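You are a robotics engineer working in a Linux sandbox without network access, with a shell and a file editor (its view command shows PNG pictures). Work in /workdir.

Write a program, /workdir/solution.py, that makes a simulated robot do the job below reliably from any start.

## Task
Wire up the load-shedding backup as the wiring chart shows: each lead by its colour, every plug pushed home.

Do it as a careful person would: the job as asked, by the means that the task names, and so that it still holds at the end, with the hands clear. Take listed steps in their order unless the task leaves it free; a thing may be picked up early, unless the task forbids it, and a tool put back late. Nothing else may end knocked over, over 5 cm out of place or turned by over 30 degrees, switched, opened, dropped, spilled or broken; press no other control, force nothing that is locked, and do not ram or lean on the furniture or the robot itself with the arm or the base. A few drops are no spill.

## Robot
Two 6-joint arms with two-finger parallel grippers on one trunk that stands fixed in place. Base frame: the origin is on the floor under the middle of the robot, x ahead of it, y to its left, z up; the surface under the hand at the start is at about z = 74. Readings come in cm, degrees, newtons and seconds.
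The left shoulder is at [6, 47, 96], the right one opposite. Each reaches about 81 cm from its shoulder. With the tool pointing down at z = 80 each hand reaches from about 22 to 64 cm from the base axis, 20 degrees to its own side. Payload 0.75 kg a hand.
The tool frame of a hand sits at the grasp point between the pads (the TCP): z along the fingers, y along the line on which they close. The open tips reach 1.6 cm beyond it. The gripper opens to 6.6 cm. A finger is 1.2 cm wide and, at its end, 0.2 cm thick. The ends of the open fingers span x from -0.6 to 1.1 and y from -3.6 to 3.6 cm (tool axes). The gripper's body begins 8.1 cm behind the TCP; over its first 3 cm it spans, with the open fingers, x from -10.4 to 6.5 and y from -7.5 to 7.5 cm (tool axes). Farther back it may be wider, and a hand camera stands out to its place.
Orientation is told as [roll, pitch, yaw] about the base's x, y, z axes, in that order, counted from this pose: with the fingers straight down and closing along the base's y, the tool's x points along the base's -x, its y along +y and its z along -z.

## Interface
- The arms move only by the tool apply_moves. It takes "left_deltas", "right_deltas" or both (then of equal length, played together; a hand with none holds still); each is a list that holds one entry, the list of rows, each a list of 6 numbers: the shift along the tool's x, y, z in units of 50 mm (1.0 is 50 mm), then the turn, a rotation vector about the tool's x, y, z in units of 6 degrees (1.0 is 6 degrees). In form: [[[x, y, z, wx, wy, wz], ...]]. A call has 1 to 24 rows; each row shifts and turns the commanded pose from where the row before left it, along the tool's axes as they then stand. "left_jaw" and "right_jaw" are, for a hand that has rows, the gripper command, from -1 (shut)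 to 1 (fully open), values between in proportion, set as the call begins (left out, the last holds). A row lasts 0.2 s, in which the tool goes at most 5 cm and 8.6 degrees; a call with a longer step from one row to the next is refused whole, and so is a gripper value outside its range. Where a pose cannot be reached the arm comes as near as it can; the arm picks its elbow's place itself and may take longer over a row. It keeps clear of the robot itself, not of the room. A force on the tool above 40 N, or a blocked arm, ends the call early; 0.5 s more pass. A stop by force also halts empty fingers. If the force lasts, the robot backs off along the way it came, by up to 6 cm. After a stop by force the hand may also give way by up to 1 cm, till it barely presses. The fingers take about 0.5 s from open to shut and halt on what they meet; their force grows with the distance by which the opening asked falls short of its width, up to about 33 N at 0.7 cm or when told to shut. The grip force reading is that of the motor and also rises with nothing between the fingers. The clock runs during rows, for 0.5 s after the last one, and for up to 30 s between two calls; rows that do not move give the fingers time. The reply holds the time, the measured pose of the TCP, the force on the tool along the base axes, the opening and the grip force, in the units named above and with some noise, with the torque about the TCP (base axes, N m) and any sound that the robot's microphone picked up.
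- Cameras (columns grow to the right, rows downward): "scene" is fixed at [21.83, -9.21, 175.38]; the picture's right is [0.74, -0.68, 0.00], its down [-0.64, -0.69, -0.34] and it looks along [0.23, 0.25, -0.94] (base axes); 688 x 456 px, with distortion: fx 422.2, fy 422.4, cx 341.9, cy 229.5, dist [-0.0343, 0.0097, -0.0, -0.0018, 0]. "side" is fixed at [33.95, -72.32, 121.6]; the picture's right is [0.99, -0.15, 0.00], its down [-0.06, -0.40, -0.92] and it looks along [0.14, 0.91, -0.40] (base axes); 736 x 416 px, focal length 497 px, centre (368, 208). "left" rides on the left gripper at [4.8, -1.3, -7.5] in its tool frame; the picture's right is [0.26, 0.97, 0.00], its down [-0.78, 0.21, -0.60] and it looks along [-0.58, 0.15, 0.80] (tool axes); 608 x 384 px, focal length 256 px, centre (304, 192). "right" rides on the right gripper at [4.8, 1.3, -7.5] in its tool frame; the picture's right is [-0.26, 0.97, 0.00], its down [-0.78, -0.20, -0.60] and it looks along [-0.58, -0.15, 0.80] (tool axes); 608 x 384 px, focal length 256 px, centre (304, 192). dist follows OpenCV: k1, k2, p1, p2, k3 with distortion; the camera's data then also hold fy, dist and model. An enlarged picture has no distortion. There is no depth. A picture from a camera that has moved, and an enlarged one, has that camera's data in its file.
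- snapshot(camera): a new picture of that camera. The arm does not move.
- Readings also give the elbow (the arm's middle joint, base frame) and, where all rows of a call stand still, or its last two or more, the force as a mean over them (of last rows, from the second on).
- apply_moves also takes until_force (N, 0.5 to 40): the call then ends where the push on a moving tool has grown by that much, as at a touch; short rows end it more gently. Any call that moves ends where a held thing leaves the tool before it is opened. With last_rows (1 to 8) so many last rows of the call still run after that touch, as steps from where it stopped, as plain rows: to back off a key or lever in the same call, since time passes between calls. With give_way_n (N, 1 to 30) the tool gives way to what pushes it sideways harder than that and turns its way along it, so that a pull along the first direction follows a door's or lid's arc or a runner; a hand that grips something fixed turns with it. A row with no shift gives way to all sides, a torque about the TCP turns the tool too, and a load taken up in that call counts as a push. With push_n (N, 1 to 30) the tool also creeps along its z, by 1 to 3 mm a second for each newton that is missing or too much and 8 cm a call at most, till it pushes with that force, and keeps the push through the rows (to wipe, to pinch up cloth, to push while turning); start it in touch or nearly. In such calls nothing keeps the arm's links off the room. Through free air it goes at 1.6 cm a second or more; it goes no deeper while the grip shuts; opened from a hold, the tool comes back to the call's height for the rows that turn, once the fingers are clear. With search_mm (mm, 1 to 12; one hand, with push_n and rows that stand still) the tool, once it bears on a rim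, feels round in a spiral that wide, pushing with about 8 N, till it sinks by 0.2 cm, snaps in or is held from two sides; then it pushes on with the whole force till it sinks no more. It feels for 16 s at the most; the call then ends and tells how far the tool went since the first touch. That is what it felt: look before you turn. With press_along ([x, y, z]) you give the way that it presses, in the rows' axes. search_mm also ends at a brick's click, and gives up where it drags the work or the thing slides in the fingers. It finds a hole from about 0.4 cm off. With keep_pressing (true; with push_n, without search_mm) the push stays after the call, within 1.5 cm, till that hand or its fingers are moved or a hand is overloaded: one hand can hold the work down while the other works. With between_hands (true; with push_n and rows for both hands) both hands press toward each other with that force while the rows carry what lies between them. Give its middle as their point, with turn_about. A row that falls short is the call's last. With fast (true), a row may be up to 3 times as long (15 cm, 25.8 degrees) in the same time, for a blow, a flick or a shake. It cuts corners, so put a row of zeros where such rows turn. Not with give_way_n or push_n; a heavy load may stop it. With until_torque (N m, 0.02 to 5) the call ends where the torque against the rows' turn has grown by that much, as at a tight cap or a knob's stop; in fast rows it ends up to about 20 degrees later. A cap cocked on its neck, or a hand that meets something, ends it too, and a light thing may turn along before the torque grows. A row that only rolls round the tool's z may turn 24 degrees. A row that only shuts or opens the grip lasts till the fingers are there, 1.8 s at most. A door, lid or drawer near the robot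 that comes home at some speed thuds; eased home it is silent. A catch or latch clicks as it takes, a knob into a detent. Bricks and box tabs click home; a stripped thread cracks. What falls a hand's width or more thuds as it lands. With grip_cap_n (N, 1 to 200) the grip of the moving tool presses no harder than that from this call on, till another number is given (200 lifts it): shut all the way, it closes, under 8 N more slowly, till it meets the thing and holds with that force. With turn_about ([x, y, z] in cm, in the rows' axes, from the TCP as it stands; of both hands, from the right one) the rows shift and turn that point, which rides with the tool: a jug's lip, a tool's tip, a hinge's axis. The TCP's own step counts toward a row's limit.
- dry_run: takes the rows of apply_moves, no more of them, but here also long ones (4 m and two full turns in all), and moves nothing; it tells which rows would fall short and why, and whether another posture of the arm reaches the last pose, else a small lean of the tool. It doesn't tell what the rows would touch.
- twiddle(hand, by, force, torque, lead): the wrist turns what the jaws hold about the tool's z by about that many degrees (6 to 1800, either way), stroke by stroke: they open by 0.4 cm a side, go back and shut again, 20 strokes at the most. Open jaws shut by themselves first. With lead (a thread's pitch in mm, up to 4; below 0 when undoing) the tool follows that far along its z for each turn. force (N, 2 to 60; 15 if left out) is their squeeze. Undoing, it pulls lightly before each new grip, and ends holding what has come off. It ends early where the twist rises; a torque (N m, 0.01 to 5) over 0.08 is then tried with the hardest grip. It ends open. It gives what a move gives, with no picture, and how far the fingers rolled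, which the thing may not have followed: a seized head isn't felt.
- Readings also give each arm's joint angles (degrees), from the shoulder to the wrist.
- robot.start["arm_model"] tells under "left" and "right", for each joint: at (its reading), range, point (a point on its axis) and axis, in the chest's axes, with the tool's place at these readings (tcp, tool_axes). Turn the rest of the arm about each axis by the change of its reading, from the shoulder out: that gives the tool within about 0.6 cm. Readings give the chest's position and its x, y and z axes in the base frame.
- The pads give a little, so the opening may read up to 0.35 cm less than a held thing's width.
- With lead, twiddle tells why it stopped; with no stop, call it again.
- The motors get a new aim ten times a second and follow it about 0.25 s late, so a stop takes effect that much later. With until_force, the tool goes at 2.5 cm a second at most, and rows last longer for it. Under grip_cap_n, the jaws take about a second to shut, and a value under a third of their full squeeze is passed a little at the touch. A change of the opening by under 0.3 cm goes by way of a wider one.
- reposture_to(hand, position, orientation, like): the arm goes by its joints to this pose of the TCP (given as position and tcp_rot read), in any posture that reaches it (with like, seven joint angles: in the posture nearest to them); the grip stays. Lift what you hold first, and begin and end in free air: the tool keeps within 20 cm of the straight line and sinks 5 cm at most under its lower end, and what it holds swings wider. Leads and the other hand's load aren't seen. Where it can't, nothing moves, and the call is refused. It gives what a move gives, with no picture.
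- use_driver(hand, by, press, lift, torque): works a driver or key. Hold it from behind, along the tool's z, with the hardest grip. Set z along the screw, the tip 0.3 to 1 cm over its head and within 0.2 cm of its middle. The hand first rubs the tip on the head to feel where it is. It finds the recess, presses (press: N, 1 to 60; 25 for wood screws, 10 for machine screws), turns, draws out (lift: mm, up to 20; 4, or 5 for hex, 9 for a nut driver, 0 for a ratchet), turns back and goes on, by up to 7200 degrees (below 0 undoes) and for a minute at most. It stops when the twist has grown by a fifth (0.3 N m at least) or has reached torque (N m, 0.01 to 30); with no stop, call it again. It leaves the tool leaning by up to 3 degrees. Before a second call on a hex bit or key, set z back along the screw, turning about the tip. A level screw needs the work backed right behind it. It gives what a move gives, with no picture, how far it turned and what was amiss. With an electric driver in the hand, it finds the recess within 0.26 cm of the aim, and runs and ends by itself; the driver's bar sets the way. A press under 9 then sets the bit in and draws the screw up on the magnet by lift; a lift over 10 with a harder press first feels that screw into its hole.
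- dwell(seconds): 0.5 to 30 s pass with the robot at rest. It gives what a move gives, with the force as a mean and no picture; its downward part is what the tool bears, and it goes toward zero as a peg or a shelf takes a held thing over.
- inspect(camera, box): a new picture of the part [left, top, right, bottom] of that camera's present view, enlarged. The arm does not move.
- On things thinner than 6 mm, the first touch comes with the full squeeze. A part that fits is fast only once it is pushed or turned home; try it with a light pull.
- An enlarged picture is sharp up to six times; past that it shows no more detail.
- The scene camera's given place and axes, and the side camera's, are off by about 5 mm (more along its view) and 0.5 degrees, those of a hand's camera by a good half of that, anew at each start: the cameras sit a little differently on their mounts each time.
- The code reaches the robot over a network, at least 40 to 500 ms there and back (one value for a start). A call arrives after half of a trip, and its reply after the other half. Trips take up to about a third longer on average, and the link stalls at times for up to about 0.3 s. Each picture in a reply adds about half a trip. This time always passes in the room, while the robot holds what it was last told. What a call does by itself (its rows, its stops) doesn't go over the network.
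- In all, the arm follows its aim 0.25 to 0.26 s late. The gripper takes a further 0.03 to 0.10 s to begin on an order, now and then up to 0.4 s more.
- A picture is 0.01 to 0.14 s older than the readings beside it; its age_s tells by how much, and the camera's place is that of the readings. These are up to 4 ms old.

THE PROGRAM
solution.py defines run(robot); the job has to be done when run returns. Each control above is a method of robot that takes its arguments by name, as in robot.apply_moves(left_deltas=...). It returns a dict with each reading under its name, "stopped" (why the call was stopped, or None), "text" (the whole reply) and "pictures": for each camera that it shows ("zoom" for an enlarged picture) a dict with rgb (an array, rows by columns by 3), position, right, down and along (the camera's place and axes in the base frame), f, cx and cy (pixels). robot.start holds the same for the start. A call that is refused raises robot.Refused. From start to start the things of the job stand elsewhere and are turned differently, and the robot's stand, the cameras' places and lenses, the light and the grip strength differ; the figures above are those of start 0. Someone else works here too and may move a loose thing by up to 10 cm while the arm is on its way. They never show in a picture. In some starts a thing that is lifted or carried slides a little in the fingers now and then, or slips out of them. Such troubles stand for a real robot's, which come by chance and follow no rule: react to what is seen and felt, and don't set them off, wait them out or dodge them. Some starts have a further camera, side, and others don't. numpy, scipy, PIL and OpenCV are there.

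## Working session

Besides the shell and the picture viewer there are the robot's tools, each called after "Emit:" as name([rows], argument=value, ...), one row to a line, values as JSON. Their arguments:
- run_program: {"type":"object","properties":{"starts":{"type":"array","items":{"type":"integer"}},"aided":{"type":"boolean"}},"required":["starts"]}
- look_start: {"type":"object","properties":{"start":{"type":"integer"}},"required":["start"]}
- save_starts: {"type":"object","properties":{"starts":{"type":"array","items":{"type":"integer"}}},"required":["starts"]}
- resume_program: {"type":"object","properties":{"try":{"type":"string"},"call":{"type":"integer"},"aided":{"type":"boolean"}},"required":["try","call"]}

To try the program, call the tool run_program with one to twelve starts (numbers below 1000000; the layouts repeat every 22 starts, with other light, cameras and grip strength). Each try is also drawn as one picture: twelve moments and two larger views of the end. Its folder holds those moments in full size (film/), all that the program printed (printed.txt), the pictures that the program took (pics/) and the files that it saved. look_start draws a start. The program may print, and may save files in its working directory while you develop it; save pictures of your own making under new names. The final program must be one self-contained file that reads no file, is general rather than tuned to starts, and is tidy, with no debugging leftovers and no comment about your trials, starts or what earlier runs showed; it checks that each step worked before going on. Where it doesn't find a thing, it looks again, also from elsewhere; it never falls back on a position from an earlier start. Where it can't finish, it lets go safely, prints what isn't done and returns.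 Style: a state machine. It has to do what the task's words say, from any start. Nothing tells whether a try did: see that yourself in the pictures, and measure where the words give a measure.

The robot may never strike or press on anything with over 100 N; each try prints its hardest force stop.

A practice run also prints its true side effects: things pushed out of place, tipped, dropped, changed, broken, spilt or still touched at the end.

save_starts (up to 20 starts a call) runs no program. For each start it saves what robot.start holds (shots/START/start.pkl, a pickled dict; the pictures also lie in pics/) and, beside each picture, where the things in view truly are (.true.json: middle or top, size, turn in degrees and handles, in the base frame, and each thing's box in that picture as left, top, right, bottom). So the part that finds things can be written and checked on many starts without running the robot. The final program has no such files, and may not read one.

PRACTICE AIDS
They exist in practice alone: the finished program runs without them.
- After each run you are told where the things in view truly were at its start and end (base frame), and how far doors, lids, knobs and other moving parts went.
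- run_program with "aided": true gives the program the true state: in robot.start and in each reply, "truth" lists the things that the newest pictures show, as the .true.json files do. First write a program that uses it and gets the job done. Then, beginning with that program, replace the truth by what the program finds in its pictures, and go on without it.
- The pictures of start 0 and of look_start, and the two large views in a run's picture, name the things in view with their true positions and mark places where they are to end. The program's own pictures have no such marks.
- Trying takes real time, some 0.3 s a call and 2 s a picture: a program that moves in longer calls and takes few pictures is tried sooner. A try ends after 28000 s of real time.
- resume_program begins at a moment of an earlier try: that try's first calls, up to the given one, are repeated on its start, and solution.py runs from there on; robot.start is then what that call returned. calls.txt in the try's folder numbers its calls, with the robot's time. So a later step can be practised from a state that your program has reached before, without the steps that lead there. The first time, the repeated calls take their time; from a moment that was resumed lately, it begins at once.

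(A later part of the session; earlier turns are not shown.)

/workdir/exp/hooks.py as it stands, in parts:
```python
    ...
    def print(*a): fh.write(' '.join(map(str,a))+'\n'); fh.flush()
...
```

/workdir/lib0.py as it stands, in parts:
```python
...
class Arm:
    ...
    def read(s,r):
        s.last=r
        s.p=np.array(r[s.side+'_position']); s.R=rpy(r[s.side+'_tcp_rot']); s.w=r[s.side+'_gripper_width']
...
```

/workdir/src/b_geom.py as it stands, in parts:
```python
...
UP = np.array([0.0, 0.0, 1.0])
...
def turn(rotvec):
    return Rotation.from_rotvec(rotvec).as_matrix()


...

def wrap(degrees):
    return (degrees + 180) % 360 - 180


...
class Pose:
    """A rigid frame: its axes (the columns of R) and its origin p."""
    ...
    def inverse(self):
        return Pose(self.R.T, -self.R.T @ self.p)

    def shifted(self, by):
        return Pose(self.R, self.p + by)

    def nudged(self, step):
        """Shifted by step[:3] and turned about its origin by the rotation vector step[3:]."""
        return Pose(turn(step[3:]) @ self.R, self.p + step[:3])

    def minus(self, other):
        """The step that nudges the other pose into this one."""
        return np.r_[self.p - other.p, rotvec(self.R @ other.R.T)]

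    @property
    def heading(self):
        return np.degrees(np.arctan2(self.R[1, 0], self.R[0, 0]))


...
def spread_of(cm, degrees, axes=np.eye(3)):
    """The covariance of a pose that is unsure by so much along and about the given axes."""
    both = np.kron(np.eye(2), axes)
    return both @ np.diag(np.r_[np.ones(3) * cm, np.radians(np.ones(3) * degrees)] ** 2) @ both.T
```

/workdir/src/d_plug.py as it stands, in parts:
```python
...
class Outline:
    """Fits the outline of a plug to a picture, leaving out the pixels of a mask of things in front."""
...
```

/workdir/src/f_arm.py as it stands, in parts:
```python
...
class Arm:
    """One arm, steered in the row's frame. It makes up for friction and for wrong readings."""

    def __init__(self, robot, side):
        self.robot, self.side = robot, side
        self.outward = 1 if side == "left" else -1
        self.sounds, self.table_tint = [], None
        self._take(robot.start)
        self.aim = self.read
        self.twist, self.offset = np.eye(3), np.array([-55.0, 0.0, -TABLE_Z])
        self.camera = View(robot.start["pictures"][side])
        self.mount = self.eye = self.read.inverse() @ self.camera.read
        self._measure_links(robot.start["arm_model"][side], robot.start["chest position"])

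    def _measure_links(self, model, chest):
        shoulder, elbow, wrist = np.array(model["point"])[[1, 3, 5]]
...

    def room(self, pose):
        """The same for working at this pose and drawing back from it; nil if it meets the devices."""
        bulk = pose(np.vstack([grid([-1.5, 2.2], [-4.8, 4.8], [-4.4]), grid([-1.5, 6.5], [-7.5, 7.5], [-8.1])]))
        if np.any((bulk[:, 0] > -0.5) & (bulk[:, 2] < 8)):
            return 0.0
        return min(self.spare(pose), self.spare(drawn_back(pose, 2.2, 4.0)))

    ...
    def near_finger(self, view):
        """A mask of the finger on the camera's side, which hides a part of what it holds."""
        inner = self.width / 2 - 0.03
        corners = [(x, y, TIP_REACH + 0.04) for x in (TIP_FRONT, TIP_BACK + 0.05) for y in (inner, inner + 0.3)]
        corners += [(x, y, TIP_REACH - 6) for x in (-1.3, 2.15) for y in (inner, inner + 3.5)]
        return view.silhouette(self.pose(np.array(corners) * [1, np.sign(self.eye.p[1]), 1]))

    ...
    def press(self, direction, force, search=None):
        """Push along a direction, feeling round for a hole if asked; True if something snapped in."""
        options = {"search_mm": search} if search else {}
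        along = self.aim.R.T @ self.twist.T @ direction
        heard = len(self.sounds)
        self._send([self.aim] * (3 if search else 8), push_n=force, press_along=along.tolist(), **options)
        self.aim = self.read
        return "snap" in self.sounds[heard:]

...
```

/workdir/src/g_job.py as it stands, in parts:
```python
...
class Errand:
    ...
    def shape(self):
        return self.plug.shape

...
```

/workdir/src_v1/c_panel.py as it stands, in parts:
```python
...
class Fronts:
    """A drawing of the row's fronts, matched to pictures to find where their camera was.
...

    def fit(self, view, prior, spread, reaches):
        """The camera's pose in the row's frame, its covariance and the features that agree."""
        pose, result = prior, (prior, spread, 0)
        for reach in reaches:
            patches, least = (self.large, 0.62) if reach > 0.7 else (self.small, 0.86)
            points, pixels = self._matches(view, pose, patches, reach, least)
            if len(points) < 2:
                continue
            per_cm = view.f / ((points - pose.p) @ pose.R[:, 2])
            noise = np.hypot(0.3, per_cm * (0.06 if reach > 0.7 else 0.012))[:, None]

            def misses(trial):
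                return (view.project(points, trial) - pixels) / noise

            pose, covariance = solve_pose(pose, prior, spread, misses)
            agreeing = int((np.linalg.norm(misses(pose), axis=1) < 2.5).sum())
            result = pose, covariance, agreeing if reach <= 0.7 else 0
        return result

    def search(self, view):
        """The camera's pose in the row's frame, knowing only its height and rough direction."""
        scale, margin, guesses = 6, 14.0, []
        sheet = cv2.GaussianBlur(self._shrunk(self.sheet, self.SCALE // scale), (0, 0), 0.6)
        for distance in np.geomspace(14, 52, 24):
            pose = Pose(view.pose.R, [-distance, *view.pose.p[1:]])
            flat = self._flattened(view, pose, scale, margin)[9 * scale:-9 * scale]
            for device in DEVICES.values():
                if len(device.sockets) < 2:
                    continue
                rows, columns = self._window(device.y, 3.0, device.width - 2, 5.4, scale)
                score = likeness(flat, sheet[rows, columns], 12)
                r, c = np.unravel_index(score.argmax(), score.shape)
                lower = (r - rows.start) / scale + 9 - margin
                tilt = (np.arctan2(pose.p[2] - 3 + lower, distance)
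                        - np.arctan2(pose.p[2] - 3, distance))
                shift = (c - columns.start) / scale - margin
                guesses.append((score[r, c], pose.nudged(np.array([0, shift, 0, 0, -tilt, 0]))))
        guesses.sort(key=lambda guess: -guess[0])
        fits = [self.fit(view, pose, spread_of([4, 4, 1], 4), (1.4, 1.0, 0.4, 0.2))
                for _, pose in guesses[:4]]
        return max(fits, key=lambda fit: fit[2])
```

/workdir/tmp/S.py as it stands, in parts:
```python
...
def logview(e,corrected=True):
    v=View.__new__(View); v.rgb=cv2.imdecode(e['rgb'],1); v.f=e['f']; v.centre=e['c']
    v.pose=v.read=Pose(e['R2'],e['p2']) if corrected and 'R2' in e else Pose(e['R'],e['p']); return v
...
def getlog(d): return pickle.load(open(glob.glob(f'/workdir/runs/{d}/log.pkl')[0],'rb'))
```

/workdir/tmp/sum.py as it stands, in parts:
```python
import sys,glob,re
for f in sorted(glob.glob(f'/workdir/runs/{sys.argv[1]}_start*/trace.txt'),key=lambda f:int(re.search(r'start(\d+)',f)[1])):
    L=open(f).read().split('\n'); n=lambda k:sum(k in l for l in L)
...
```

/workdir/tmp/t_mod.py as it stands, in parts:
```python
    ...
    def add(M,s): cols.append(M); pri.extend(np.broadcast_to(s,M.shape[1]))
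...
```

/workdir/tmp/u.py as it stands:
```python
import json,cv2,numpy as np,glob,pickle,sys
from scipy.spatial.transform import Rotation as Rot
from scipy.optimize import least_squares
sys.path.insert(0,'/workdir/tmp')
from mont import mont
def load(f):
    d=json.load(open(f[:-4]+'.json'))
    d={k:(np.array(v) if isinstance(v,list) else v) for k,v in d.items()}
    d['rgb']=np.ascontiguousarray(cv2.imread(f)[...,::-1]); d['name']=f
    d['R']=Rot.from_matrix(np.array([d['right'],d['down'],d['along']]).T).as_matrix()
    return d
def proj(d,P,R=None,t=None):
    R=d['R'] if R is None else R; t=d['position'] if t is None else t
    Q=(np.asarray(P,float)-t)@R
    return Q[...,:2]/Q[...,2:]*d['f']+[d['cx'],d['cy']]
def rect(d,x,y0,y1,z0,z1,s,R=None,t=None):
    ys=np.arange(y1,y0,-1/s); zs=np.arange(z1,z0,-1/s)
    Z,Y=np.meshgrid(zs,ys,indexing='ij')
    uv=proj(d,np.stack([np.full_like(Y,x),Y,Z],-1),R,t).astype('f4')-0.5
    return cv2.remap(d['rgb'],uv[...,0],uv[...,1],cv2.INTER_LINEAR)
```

```bash
cd /workdir && cp -r src src_v2 && python3 - <<'E'
import re
p='src/f_arm.py'; s=open(p).read()
s=s.replace('''    """One arm, steered in the row's frame. It makes up for friction and for wrong readings."""
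''','''    """One arm, steered in the row's frame.

    The readings of its joints are each off by some angle. A Kalman filter learns these errors and
    the row's place from the bearings that the camera takes; what it leaves over is the `rest`.
    """
    REST = spread_of(0.1, 0.25)
''')
s=s.replace('''        self.twist, self.offset = np.eye(3), np.array([-55.0, 0.0, -TABLE_Z])
''','''        self.offset, self.errors, self.rest = np.array([-55.0, 0.0, -TABLE_Z]), np.zeros(6), np.zeros(6)
        self.doubt = np.diag(np.r_[8, 10, 0.5, np.radians([1, 0.8, 0.8, 3, 2, 2])] ** 2)
''')
a=s.index("    @property\n    def pose(self):"); b=s.index("    def room(self, pose):")
s=s[:a]+'''    def _joints(self, hand):
        """A point on each joint's axis, and the axes, for a pose of the hand in the base frame."""
        wrist = hand([0, 0, -self.hand])
        span = wrist - self.shoulder
        length, outward = np.linalg.norm(span), unit(span * [1, 1, 0])
        cosine = (self.upper_arm ** 2 + length ** 2 - self.forearm ** 2) / (2 * self.upper_arm * length)
        lean = np.arccos(span[2] / length) - np.arccos(min(cosine, 1))
        elbow = self.shoulder + self.upper_arm * (np.sin(lean) * outward + np.cos(lean) * UP)
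        across, forearm, fingers = np.cross(UP, outward), unit(wrist - elbow), hand.R[:, 2]
        return (np.array([self.shoulder, self.shoulder, elbow, wrist, wrist, wrist]),
                np.array([UP, across, across, forearm, unit(np.cross(forearm, fingers)), fingers]))

    def _skewed(self, hand, errors):
        """Where the hand comes when each joint is turned by its error."""
        points, axes = self._joints(hand)
        for point, R in zip(points[::-1], turn(axes * errors[:, None])[::-1]):
            hand = Pose(R, point - R @ point) @ hand
        return hand

    @property
    def pose(self):
        return self._skewed(self.read, self.errors).shifted(self.offset).nudged(self.rest)

    def as_read(self, pose):
        return self._skewed(pose.nudged(-self.rest).shifted(-self.offset), -self.errors)

    def _slope(self):
        """How the camera's pose changes with the row's place and with the joints' errors."""
        points, axes = self._joints(self.read)
        levers = np.cross(axes, self.read(self.eye.p) - points)
        return np.hstack([np.eye(6)[:, :3], np.hstack([levers, axes]).T])

    def expected_camera(self):
        """Where the filter puts the camera, and the covariance of that."""
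        slope = self._slope()
        return self.pose.nudged(-self.rest) @ self.eye, slope @ self.doubt @ slope.T + self.REST

    def correct(self, camera, spread):
        """Take in the camera's pose and covariance as a fit gave them that began from the expected ones."""
        expected, before = self.expected_camera()
        gain = self.doubt @ self._slope().T @ np.linalg.inv(before)
        step = gain @ camera.minus(expected)
        self.offset, self.errors, self.rest = self.offset + step[:3], self.errors + step[3:], np.zeros(6)
        self.doubt = self.doubt - gain @ (before - spread) @ gain.T
        self.rest = (camera @ self.eye.inverse()).minus(self.pose)

    def spare(self, pose):
        """The degrees that are left at this pose, to a joint's end or to the wrist's dead point."""
        hand = self.as_read(pose)
        (shoulder, _, elbow, wrist, _, _), (_, across, _, forearm, hinge, fingers) = self._joints(hand)
        if np.linalg.norm(wrist - elbow) > self.forearm + 0.01 or np.linalg.norm((wrist - shoulder)[:2]) < 14:
            return -90.0
        lean, roll, bend, spin = np.degrees(np.arccos(np.clip(
            [unit(elbow - shoulder) @ UP, across @ hinge, forearm @ fingers, hinge @ hand.R[:, 1]], -1, 1)))
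        return min(self.most_lean - lean, bend - 7, 120 - bend, 100 - roll, 160 - spin)

'''+s[b:]
s=s.replace("        along = self.aim.R.T @ self.twist.T @ direction\n","        along = self.pose.R.T @ direction\n")
open(p,'w').write(s)
p='src/b_geom.py'; s=open(p).read()
s=s.replace('''def wrap(degrees):''','''def unit(vector):
    return vector / (np.linalg.norm(vector) + 1e-12)


def wrap(degrees):''')
open(p,'w').write(s)
p='src/c_panel.py'; s=open(p).read()
s=s.replace('''    def fit(self, view, prior, spread, reaches):
        """The camera's pose in the row's frame, its covariance and the features that agree."""
        pose, result = prior, (prior, spread, 0)
''','''    def fit(self, view, pose, prior, spread, reaches):
        """From a guess: the camera's pose in the row's frame, its covariance, the features that agree."""
        result = prior, spread, 0
''')
s=s.replace("self.fit(view, pose, spread_of([4, 4, 1], 4)","self.fit(view, pose, pose, spread_of([4, 4, 1], 4)")
open(p,'w').write(s)
E
cat > tmp/t_kf.py <<'E'
from S import *
class R: pass
F=Fronts()
def bear(arm,v,guess=None):
    prior,spread=arm.expected_camera()
    for reaches in ((0.8,0.4,0.2),(2.5,1.0,0.4,0.2)):
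        cam,C,n=F.fit(v,guess or v.pose,prior,spread,reaches)
        if n>=7: arm.correct(cam,C); return n
    return n
for n in map(int,sys.argv[1:]):
    d=f'020_start{n}'; L=getlog(d); RD=pickle.load(open(f'/workdir/tmp/read_{d}.pkl','rb'))
    r=R(); r.start=pickle.load(open(f'/workdir/shots/{n}/start.pkl','rb'))
    arms={s:Arm(r,s) for s in('left','right')}; out={'left':[],'right':[]}; first=set()
    for e,rd in zip(L,RD):
        if 'agree' not in e and not(e['state']=='find_row' and e['f']<300): continue
        arm=arms[e['side']]; arm.eye=Pose(e['tR'],e['tp']).inverse()@Pose(e['R'],e['p'])
        v=logview(e,False); arm.read=Pose(*rd)@arm.mount.inverse(); v.pose=arm.pose@arm.eye; g=None
        if e['side'] not in first:
            g,_,k=F.search(v)
            if k<25: continue
            first.add(e['side'])
        p0=arm.pose; k=bear(arm,v,g); dd=arm.pose.minus(p0)
        out[e['side']].append('%s%d/%d:%.2f,%.1f'%(e['state'][0],k,e.get('agree',0),np.linalg.norm(dd[:3]),np.degrees(np.linalg.norm(dd[3:]))))
        if len(out[e['side']])>=22 and min(map(len,out.values()))>=14: break
    for s in out: print(n,s,' '.join(out[s][:22]),'\n    ',arms[s].offset,np.degrees(arms[s].errors))
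E
python3 tmp/t_kf.py 2 4 18 & python3 tmp/t_kf.py 6 14 > tmp/o2; wait; cat tmp/o2
```

```text
2 left f54/0:2.92,4.7 s43/0:0.57,1.4 l3/0:0.00,0.0 a48/48:0.07,0.2 a20/20:0.06,0.1 r67/67:0.05,0.0 s29/27:0.06,0.2 l20/0:0.13,0.3 s29/29:0.14,0.2 l16/0:0.15,0.2 s29/29:0.16,0.3 l15/0:0.10,0.3 l26/26:0.12,0.2 l21/21:0.08,0.1 s23/23:0.10,0.1 l25/26:0.14,0.0 l12/12:0.06,0.2 l9/0:0.03,0.1 s34/35:0.05,0.2 l13/2:0.06,0.2 l23/23:0.13,0.2 l29/29:0.11,0.2 
     [-54.03   1.29 -74.37] [ 1.46 -0.17 -0.02 -3.85  0.69  0.30]
2 right f68/0:1.31,3.2 s45/0:0.21,0.8 s48/0:0.10,0.2 l35/0:0.13,0.1 l22/22:0.00,0.2 a63/62:0.17,0.4 a29/29:0.02,0.1 r76/76:0.02,0.1 l31/31:0.09,0.2 l35/35:0.06,0.1 s41/41:0.09,0.1 l37/37:0.10,0.1 l29/29:0.07,0.1 l31/31:0.07,0.1 s36/36:0.04,0.1 l36/36:0.03,0.2 
     [-53.97   0.81 -74.35] [-1.01 -0.17  0.07  2.88  0.51 -0.90]
4 left f65/0:1.42,0.3 s42/42:0.28,0.8 s37/37:0.04,0.1 l25/25:0.13,0.3 a33/33:0.17,0.4 a12/12:0.09,0.3 r29/29:0.10,0.3 l29/29:0.17,0.3 a29/29:0.12,0.2 a23/23:0.05,0.1 r28/28:0.03,0.1 l10/11:0.05,0.2 l0/0:0.00,0.0 a42/42:0.06,0.2 a17/17:0.04,0.0 r54/54:0.03,0.1 l26/26:0.09,0.1 l23/24:0.14,0.1 a45/45:0.15,0.2 a15/16:0.10,0.1 r50/50:0.09,0.1 l20/20:0.13,0.1 
     [-54.13   1.00 -74.51] [-0.04 -0.15 -0.08  0.04  0.30  0.11]
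4 right f73/0:1.13,6.0 s45/0:0.25,0.9 s58/3:0.13,0.2 s36/0:0.10,0.2 l9/0:0.10,0.2 a67/67:0.13,0.2 a28/28:0.04,0.1 r75/75:0.05,0.1 l16/0:0.19,0.1 l15/15:0.07,0.1 s40/40:0.19,0.1 l22/22:0.15,0.1 l33/33:0.11,0.1 l34/34:0.06,0.1 s45/45:0.08,0.0 l33/33:0.10,0.0 l0/0:0.00,0.0 l0/0:0.00,0.0 a36/36:0.15,0.2 a15/15:0.06,0.1 r37/37:0.07,0.1 l8/0:0.14,0.2 
     [-54.40   0.64 -74.18] [-1.43 -0.25  0.33  4.72 -1.27  0.58]
18 left f66/0:10.48,4.3 s54/54:0.24,0.5 s34/34:0.22,0.2 l33/33:0.13,0.3 a31/31:0.18,0.6 a8/8:0.01,0.3 r29/29:0.09,0.3 l0/11:0.00,0.0 l12/11:0.10,0.4 a27/27:0.13,0.5 a20/20:0.08,0.6 r29/28:0.03,0.1 s42/42:0.18,0.4 l11/12:0.23,0.3 l25/0:0.04,0.2 a53/54:0.05,0.4 a40/38:0.04,0.1 r62/62:0.08,0.1 l5/0:0.00,0.0 l16/16:0.07,0.3 l2/0:0.00,0.0 a43/43:0.13,0.5 
     [-49.50  -8.86 -74.43] [ 0.23 -0.45  0.30 -1.42 -1.46 -2.53]
18 right f65/0:9.60,3.4 s27/0:0.21,0.8 s71/2:0.22,0.3 l36/0:0.08,0.2 l32/1:0.91,1.4 l0/0:0.00,0.0 c66/66:0.75,1.6 s47/47:0.14,0.3 s16/0:0.22,0.4 s45/45:0.18,0.2 s42/42:0.16,0.2 s81/80:0.28,0.4 s67/66:0.28,0.1 s47/2:0.19,0.2 
     [-50.00  -9.19 -74.52] [-0.24 -0.68  0.44  1.81 -3.26 -1.78]
6 left f61/0:4.43,3.0 s44/2:0.43,0.6 s29/2:0.12,0.1 s42/0:0.04,0.1 s34/0:0.02,0.1 l34/0:0.09,0.1 l26/0:0.05,0.2 a32/32:0.16,0.3 a5/0:0.00,0.0 r17/0:0.05,0.1 s22/2:0.09,0.2 l19/0:0.07,0.2 l18/0:0.05,0.1 s15/0:0.07,0.1 l15/0:0.04,0.1 s15/0:0.05,0.1 l14/0:0.06,0.1 s15/2:0.04,0.3 l14/0:0.10,0.5 s24/2:0.06,0.3 l16/0:0.10,0.3 
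     [-55.10  -3.76 -74.12] [ 0.48  0.10  0.11 -1.77 -2.78 -0.12]
6 right f71/0:3.24,3.2 s28/0:0.16,0.5 s56/0:0.25,0.4 s44/0:0.11,0.2 s48/0:0.13,0.1 s45/0:0.04,0.1 l0/0:0.00,0.0 s52/0:0.06,0.0 l0/0:0.00,0.0 s28/0:0.10,0.2 s46/2:0.09,0.2 l0/0:0.00,0.0 s52/0:0.02,0.1 l0/0:0.00,0.0 s58/0:0.03,0.1 s29/0:0.09,0.2 s42/0:0.08,0.0 s51/0:0.11,0.1 l0/0:0.00,0.0 s49/0:0.05,0.1 l4/0:0.00,0.0 l54/0:0.10,0.1 
     [-54.19  -3.69 -74.42] [ 0.98  0.39 -0.30 -3.87  0.43  1.73]
14 left f48/0:6.45,0.8 s38/37:0.23,0.7 l34/34:0.10,0.2 a35/35:0.15,0.2 a13/12:0.13,0.1 r26/26:0.10,0.2 l23/23:0.20,0.4 l20/20:0.05,0.2 a29/30:0.12,0.3 a27/27:0.08,0.2 r32/32:0.03,0.2 l40/40:0.17,0.2 l29/29:0.16,0.1 a43/43:0.14,0.1 a24/24:0.06,0.1 r51/51:0.04,0.1 l13/13:0.12,0.1 a45/45:0.10,0.2 a14/15:0.05,0.1 r46/46:0.03,0.1 l6/0:0.00,0.0 s13/17:0.11,0.1 
     [-48.61   1.10 -74.44] [-0.13 -0.44  0.33 -0.39  0.93  0.62]
14 right f60/0:6.29,2.7 s44/3:0.10,0.4 s51/0:0.22,0.3 l16/0:0.15,0.2 a68/69:0.15,0.1 a23/22:0.03,0.2 r76/76:0.04,0.3 l24/24:0.13,0.1 l21/21:0.03,0.0 s37/37:0.06,0.1 l20/20:0.08,0.2 l17/17:0.13,0.1 l29/29:0.04,0.2 l29/29:0.02,0.0 s44/44:0.03,0.2 l29/29:0.05,0.1 l36/36:0.10,0.1 l34/34:0.01,0.0 s52/52:0.07,0.2 l35/35:0.06,0.2 l33/33:0.05,0.1 l31/31:0.03,0.1 
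     [-49.34   1.42 -74.31] [ 0.61  0.38 -0.23 -3.04 -0.14  1.34]
```

```bash
cd /workdir && cat > tmp/t_kf2.py <<'E'
from S import *
class R: pass
F=Fronts()
def bear(arm,v,guess=None):
    prior,spread=arm.expected_camera()
    for reaches in ((0.8,0.4,0.2),(2.5,1.0,0.4,0.2)):
        cam,C,n=F.fit(v,guess or v.pose,prior,spread,reaches)
        if n>=7: arm.correct(cam,C); v.pose=cam; return n
    return n
for n in map(int,sys.argv[1:]):
    d=f'020_start{n}'; L=getlog(d); RD=pickle.load(open(f'/workdir/tmp/read_{d}.pkl','rb'))
    r=R(); r.start=pickle.load(open(f'/workdir/shots/{n}/start.pkl','rb'))
    arms={s:Arm(r,s) for s in('left','right')}; Z={}; first=set()
    for e,rd in zip(L,RD):
        arm=arms[e['side']]
        if e['state']=='find_row' and e['f']>300: continue
        arm.eye=Pose(e['tR'],e['tp']).inverse()@Pose(e['R'],e['p']); arm.width=e['w']
        v=logview(e,False); arm.read=Pose(*rd)@arm.mount.inverse(); v.pose=arm.pose@arm.eye; g=None
        if e['side'] not in first:
            g,_,k=F.search(v)
            if k<25: continue
            first.add(e['side']); bear(arm,v,g); continue
        if 'agree' in e:
            p0=arm.pose; k=bear(arm,v,g); dd=arm.pose.minus(p0)
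            if np.linalg.norm(dd[:3])>.45: print(n,e['n'],e['side'],e['state'],k,dd,e['q'])
        if e['state'] in('locate','pick') and e['fits']:
            best=max(e['fits'],key=lambda f:f[5])
            if best[5]<.9: continue
            sh=SHAPES[best[0]]; P=v.pose@Pose(best[6],best[7]).inverse()@Pose(best[3],best[4])
            O=Outline(v,sh,arm.near_finger(v) if e['state']=='pick' else np.zeros(v.rgb.shape[:2],np.uint8)); P,s=O.fit(P,P,spread_of([2,2,2],[3,3,8]),(.15,.1,.1))
            Z.setdefault((e['state'],e['side']),[]).append(P(sh.middle)[2]-sh.height/2)
    for k,z in sorted(Z.items()): print(n,k,len(z),'median %.2f sd %.2f'%(np.median(z),np.std(z)))
E
python3 tmp/t_kf2.py 2 4 18 & python3 tmp/t_kf2.py 5 14 3 > tmp/o2; wait; cat tmp/o2
```

```text
2 9 left survey 43 [ 0.23 -0.20  0.48 -0.02 -0.00 -0.01] [ 57.00  17.00   0.00  85.40 -11.50  66.00  42.40]
2 ('locate', 'left') 37 median -0.27 sd 0.82
2 ('locate', 'right') 27 median -0.53 sd 0.14
2 ('pick', 'left') 1 median -0.26 sd 0.00
2 ('pick', 'right') 4 median -0.20 sd 0.05
4 ('locate', 'left') 8 median -0.50 sd 1.03
4 ('locate', 'right') 29 median -0.29 sd 1.07
4 ('pick', 'left') 5 median -0.25 sd 0.10
4 ('pick', 'right') 1 median -0.33 sd 0.00
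18 30 right locate 32 [ 0.13  0.39  0.81  0.02 -0.01 -0.00] [61.40 60.80  0.00 26.70 -5.10 90.50 36.60]
18 76 right check 66 [-0.16 -0.34 -0.65 -0.02  0.02  0.00] [ 53.90  30.80   0.00  90.00 -35.30  47.80  76.70]
18 ('locate', 'left') 32 median 2.35 sd 1.77
18 ('locate', 'right') 25 median -0.50 sd 0.26
18 ('pick', 'left') 4 median -0.32 sd 0.07
18 ('pick', 'right') 3 median -0.12 sd 0.11
5 9 left survey 33 [-0.38 -0.26  0.21 -0.01  0.01 -0.02] [54.10 12.40  0.00 93.30 -6.20 61.30 45.70]
5 ('locate', 'left') 13 median -0.36 sd 0.19
5 ('locate', 'right') 15 median -0.53 sd 0.29
5 ('pick', 'left') 4 median -0.24 sd 0.04
5 ('pick', 'right') 7 median -0.21 sd 0.04
14 ('locate', 'left') 9 median -0.25 sd 1.60
14 ('locate', 'right') 35 median -0.36 sd 0.17
14 ('pick', 'left') 5 median -0.18 sd 1.34
14 ('pick', 'right') 3 median -0.23 sd 0.03
3 9 left survey 37 [-0.15 -0.26  0.36 -0.02  0.01 -0.02] [55.70 14.30  0.00 91.00 -9.20 62.40 45.90]
3 ('locate', 'left') 33 median -0.38 sd 0.21
3 ('locate', 'right') 8 median -0.47 sd 0.20
3 ('pick', 'left') 6 median -0.23 sd 0.05
3 ('pick', 'right') 5 median -0.29 sd 0.06
```

```bash
cd /workdir && cat > tmp/t_kf3.py <<'E'
from S import *
class R: pass
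F=Fronts()
def bear(arm,v,guess=None):
    prior,spread=arm.expected_camera()
    for reaches in ((0.8,0.4,0.2),(2.5,1.0,0.4,0.2)):
        cam,C,n=F.fit(v,guess or v.pose,prior,spread,reaches)
        if n>=7: arm.correct(cam,C); v.pose=cam; return n
    return n
for n in map(int,sys.argv[1:]):
    d=f'020_start{n}'; L=getlog(d); RD=pickle.load(open(f'/workdir/tmp/read_{d}.pkl','rb')); out=[]
    r=R(); r.start=pickle.load(open(f'/workdir/shots/{n}/start.pkl','rb'))
    arms={s:Arm(r,s) for s in('left','right')}; first=set()
    for e,rd in zip(L,RD):
        arm=arms[e['side']]
        if e['state']=='find_row' and e['f']>300: continue
        arm.eye=Pose(e['tR'],e['tp']).inverse()@Pose(e['R'],e['p']); arm.width=e['w']
        v=logview(e,False); arm.read=Pose(*rd)@arm.mount.inverse(); v.pose=arm.pose@arm.eye; g=None
        if e['side'] not in first:
            g,_,k=F.search(v)
            if k<25: continue
            first.add(e['side'])
        elif 'agree' not in e: continue
        if bear(arm,v,g)<12: continue
        P,C,k=F.fit(v,v.pose,v.pose,spread_of(3,6),(0.4,0.2))
        if k>=12: out.append(dict(n=e['n'],state=e['state'],side=e['side'],q=e['q'],rR=rd[0],rp=rd[1],R=P.R,p=P.p,C=C,agree=k,eye=(arm.eye.R,arm.eye.p),mount=(arm.mount.R,arm.mount.p),w=e['w']))
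    pickle.dump(out,open(f'/workdir/tmp/bear_{d}.pkl','wb')); print(n,len(out))
E
python3 tmp/t_kf3.py 2 4 18 0 1 & python3 tmp/t_kf3.py 5 14 3 6 12 > tmp/o2; wait; cat tmp/o2
cat > tmp/t_mod2.py <<'E'
from t_mod import *
for n in (2,5,3,4,14,18,0,6,12):
    start=pickle.load(open(f'/workdir/shots/{n}/start.pkl','rb'))
    for side in('left','right'):
        B=[b for b in pickle.load(open(f'/workdir/tmp/bear_020_start{n}.pkl','rb')) if b['side']==side and b['agree']>=15]; K=Kin(start,side); s=f'{n} {side} {len(B)}:'
        if len(B)<8: continue
        for blocks in (['joint','tool'],['joint','tool','sag'],['joint','tool','sag','lin']):
            x,r,chi=fit(B,K,blocks); s+=' | %s %.1f max %.0f'%(''.join(k[0] for k in blocks),np.median(chi),chi.max())
        x,r,chi=fit(B,K,['joint','tool','sag']); print(s,'sag',np.degrees(x[15:]),B[chi.argmax()]['q'])
E
cd tmp && python3 t_mod2.py
```

```text
2 100
4 118
18 128
0 76
1 80
5 74
14 130
3 88
6 105
12 70
2 left 48: | jt 0.6 max 2 | jts 0.5 max 2 | jtsl 0.5 max 2 sag [-0.11 -0.02  1.07  0.15] [ 35.00  16.20   0.00 105.30  -3.60  61.80  -0.50]
2 right 46: | jt 0.5 max 3 | jts 0.5 max 2 | jtsl 0.5 max 2 sag [ 0.00  0.12  0.24  0.41] [ 26.10  12.50   0.00 113.70  -5.50  51.10  75.30]
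5 left 29: | jt 0.6 max 2 | jts 0.6 max 2 | jtsl 0.5 max 2 sag [ 0.02 -0.03 -0.59 -0.35] [ 47.20  34.40   0.00  74.70   3.20  72.50   9.50]
5 right 39: | jt 0.6 max 3 | jts 0.5 max 3 | jtsl 0.6 max 3 sag [-0.12 -0.14 -0.27  0.06] [ 28.50 -10.70   0.00 123.20  -5.40  55.60  15.30]
3 left 59: | jt 0.6 max 33 | jts 0.5 max 31 | jtsl 0.5 max 29 sag [-0.16 -0.00 -0.44  0.06] [ 20.70  -8.80   0.00 123.10  -1.00  50.40   9.90]
3 right 24: | jt 0.6 max 3 | jts 0.5 max 3 | jtsl 0.5 max 3 sag [ 0.17  0.17 -0.13 -0.26] [ 48.10  45.20   0.00  78.30 -32.90  40.60  67.00]
4 left 43: | jt 0.5 max 7 | jts 0.5 max 6 | jtsl 0.4 max 6 sag [ 0.09  0.09 -0.48 -0.32] [33.60 31.10  0.00 78.90 -1.70 67.50 36.60]
4 right 68: | jt 0.5 max 4 | jts 0.5 max 3 | jtsl 0.4 max 3 sag [-0.04 -0.08  1.18  0.50] [ 18.60  25.30   0.00 117.70 -47.60  14.20  56.40]
14 left 45: | jt 0.6 max 3 | jts 0.5 max 3 | jtsl 0.5 max 3 sag [-0.04  0.21 -0.55 -0.32] [ 21.60   2.90   0.00 131.90 -28.10  21.30  46.40]
14 right 78: | jt 0.7 max 2 | jts 0.6 max 3 | jtsl 0.6 max 3 sag [ 0.16 -0.96 -0.29  0.60] [ 50.30  51.10   0.00  62.20 -10.30  58.60  56.20]
18 left 82: | jt 2.2 max 12 | jts 2.2 max 12 | jtsl 2.1 max 8 sag [-0.03  0.00 -0.91 -0.40] [ 29.30  10.90   0.00 130.20 -59.80  19.10  79.60]
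18 right 45: | jt 2.7 max 213 | jts 2.8 max 218 | jtsl 2.5 max 225 sag [-0.01 -0.37 -0.48  1.05] [61.40 60.80  0.00 26.70 -5.10 90.50 36.60]
0 left 47: | jt 0.5 max 2 | jts 0.4 max 2 | jtsl 0.4 max 2 sag [ 0.19  0.27 -0.04 -0.38] [49.20 64.70  0.00 17.30 -0.60 96.00 55.20]
0 right 25: | jt 0.3 max 5 | jts 0.2 max 4 | jtsl 0.2 max 4 sag [-0.05  0.40 -0.04 -0.19] [ 23.70  -5.80   0.00 116.30  -1.80  53.70  10.40]
6 left 56: | jt 0.5 max 86 | jts 0.6 max 86 | jtsl 0.6 max 77 sag [ 0.11 -0.19  0.47  0.14] [  50.50   66.40    0.00   13.70    0.20  104.40   50.50]
6 right 45: | jt 0.4 max 1 | jts 0.3 max 2 | jtsl 0.3 max 1 sag [ 0.08 -0.72 -0.78 -0.23] [ 55.30  29.80   0.00  77.10   0.90  72.50  39.00]
12 left 45: | jt 0.6 max 25 | jts 0.5 max 26 | jtsl 0.5 max 26 sag [ 0.14 -0.95 -0.76  0.19] [ 46.60  49.80   0.00  51.20   2.30  79.10  48.20]
12 right 23: | jt 0.6 max 2 | jts 0.6 max 2 | jtsl 0.6 max 2 sag [-0.01 -0.50  0.30  0.63] [ 50.70  54.50   0.00  59.10 -28.60  52.40  67.20]
```

```bash
cd /workdir && grep -h "Setback" runs/020_start*/trace.txt | sed -E 's/(white|blue|red|green|yellow|left|right)/X/g; s/[0-9.]+/N/g' | cut -c1-80 | sort | uniq -c | sort -rn; grep -c ENTANGLED runs/020_start*/trace.txt | tr '\n' ' ' | sed 's#runs/020_##g; s#/trace.txt##g'; echo; grep -H "  miss" runs/020_start*/trace.txt | sed 's#runs/020_##; s#/trace.txt##' | sed -E 's/\| (left|right) joints allow[^]]*\]//' | cut -c1-215 | head -24
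```

```text
    176 Setback: the X plug no longer lies where it was seenN
     54 Setback: the fingers shut to N cm, not on the X leadN
     28 Setback: no hand reaches the X plugN
     11 Setback: the X plug is not where it was seenN
      4 Setback: the X plug has slid in the fingersN
      3 Setback: the front of BATTERY USB is not seenN
      3 Setback: the X arm was stopped in row N (X hand): the force on the tool passed i
      2 Setback: the X plug slipped out of the fingersN
      2 Setback: the X arm was stopped in row N (X hand): the held thing X the tool; the
      2 Setback: the X arm fell short of its goalN
      1 Setback: the front of PHONE LAN is not seenN
      1 Setback: the front of LAMP USB is not seenN
start0:5 start1:2 start12:3 start14:2 start18:7 start2:1 start3:3 start4:2 start5:2 start6:2 
start1:   miss stage [0.16 -0.05 3.20 0.04 -0.03 0.01] at [-16.8 9.0 18.8] rows 4 q [ 59.7  37.8   0.   61.1 -11.4  74.2  47.8] 
start1:   miss pick [-0.78 -0.62 -3.39 -0.05 0.02 0.00] at [-10.4 8.9 9.0] rows 5 q [ 56.5  37.    0.   91.  -57.7  21.2  76.6] 
start12:   miss carry [3.33 6.59 8.29 -0.04 0.10 -0.07] at [-12.8 0.8 4.0] rows 12 q [53.3 57.5  0.  49.6 -1.7 71.4 60.7]  stopped in row 7 (left hand): the held thing left the tool; the commanded pose is now the me
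start14:   miss carry [-3.74 8.75 6.40 -0.06 0.01 -0.12] at [-5.8 15.2 5.9] rows 14 q [43.1 38.3  0.  77.4 -4.3 65.8 52.4]  heard: pop stops so far: 1, the hardest at 40 N stopped in row 9 (left hand): the force on 
start3:   miss carry [3.39 -8.95 1.70 -0.02 -0.04 0.30] at [-11.4 25.4 16.1] rows 16 q [ 20.   13.2   0.  103.9  -1.6  63.8 -18.4]  stopped in row 13 (left hand): the held thing left the tool; the commanded pose is 
start6:   miss carry [9.74 -0.37 6.90 -0.04 0.10 -0.57] at [-22.2 -26.2 5.3] rows 14 q [ 42.7  17.8   0.  123.    0.8  36.   11.3]  stops so far: 1, the hardest at 90 N stopped in row 7 (right hand): the force on th
start6:   miss carry [-3.35 -7.70 9.82 -0.00 0.12 0.02] at [-6.1 37.1 2.5] rows 12 q [  9.4  27.6   0.  105.6  -6.9  40.8  12.9]  heard: pop stops so far: 2, the hardest at 90 N stopped in row 6 (left hand): the for
```

```bash
cd /workdir && L=$(grep -H ENTANGLED runs/020_start*/trace.txt | awk '{split($1,a,"/trace"); printf "%s/dbg/%03d.jpg\n",a[1],$NF}'); for f in $(echo "$L" | awk -F/ '{c[$2]++; if(c[$2]<=2) print}' | head -20); do echo $f; done > tmp/l.txt; python3 - <<'E'
import cv2,numpy as np
ims=[]
for f in open('/workdir/tmp/l.txt').read().split():
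    im=cv2.imread('/workdir/'+f)[40:270,150:460]; im=cv2.resize(im,None,fx=.95,fy=.95); cv2.putText(im,f[9:].replace('/dbg',''),(3,14),0,.5,(255,0,255)); ims.append(im)
while len(ims)%5: ims.append(ims[0]*0)
cv2.imwrite('/workdir/tmp/m.png',np.vstack([np.hstack(ims[i:i+5]) for i in range(0,len(ims),5)]))
E
```

```text
(no output)
```

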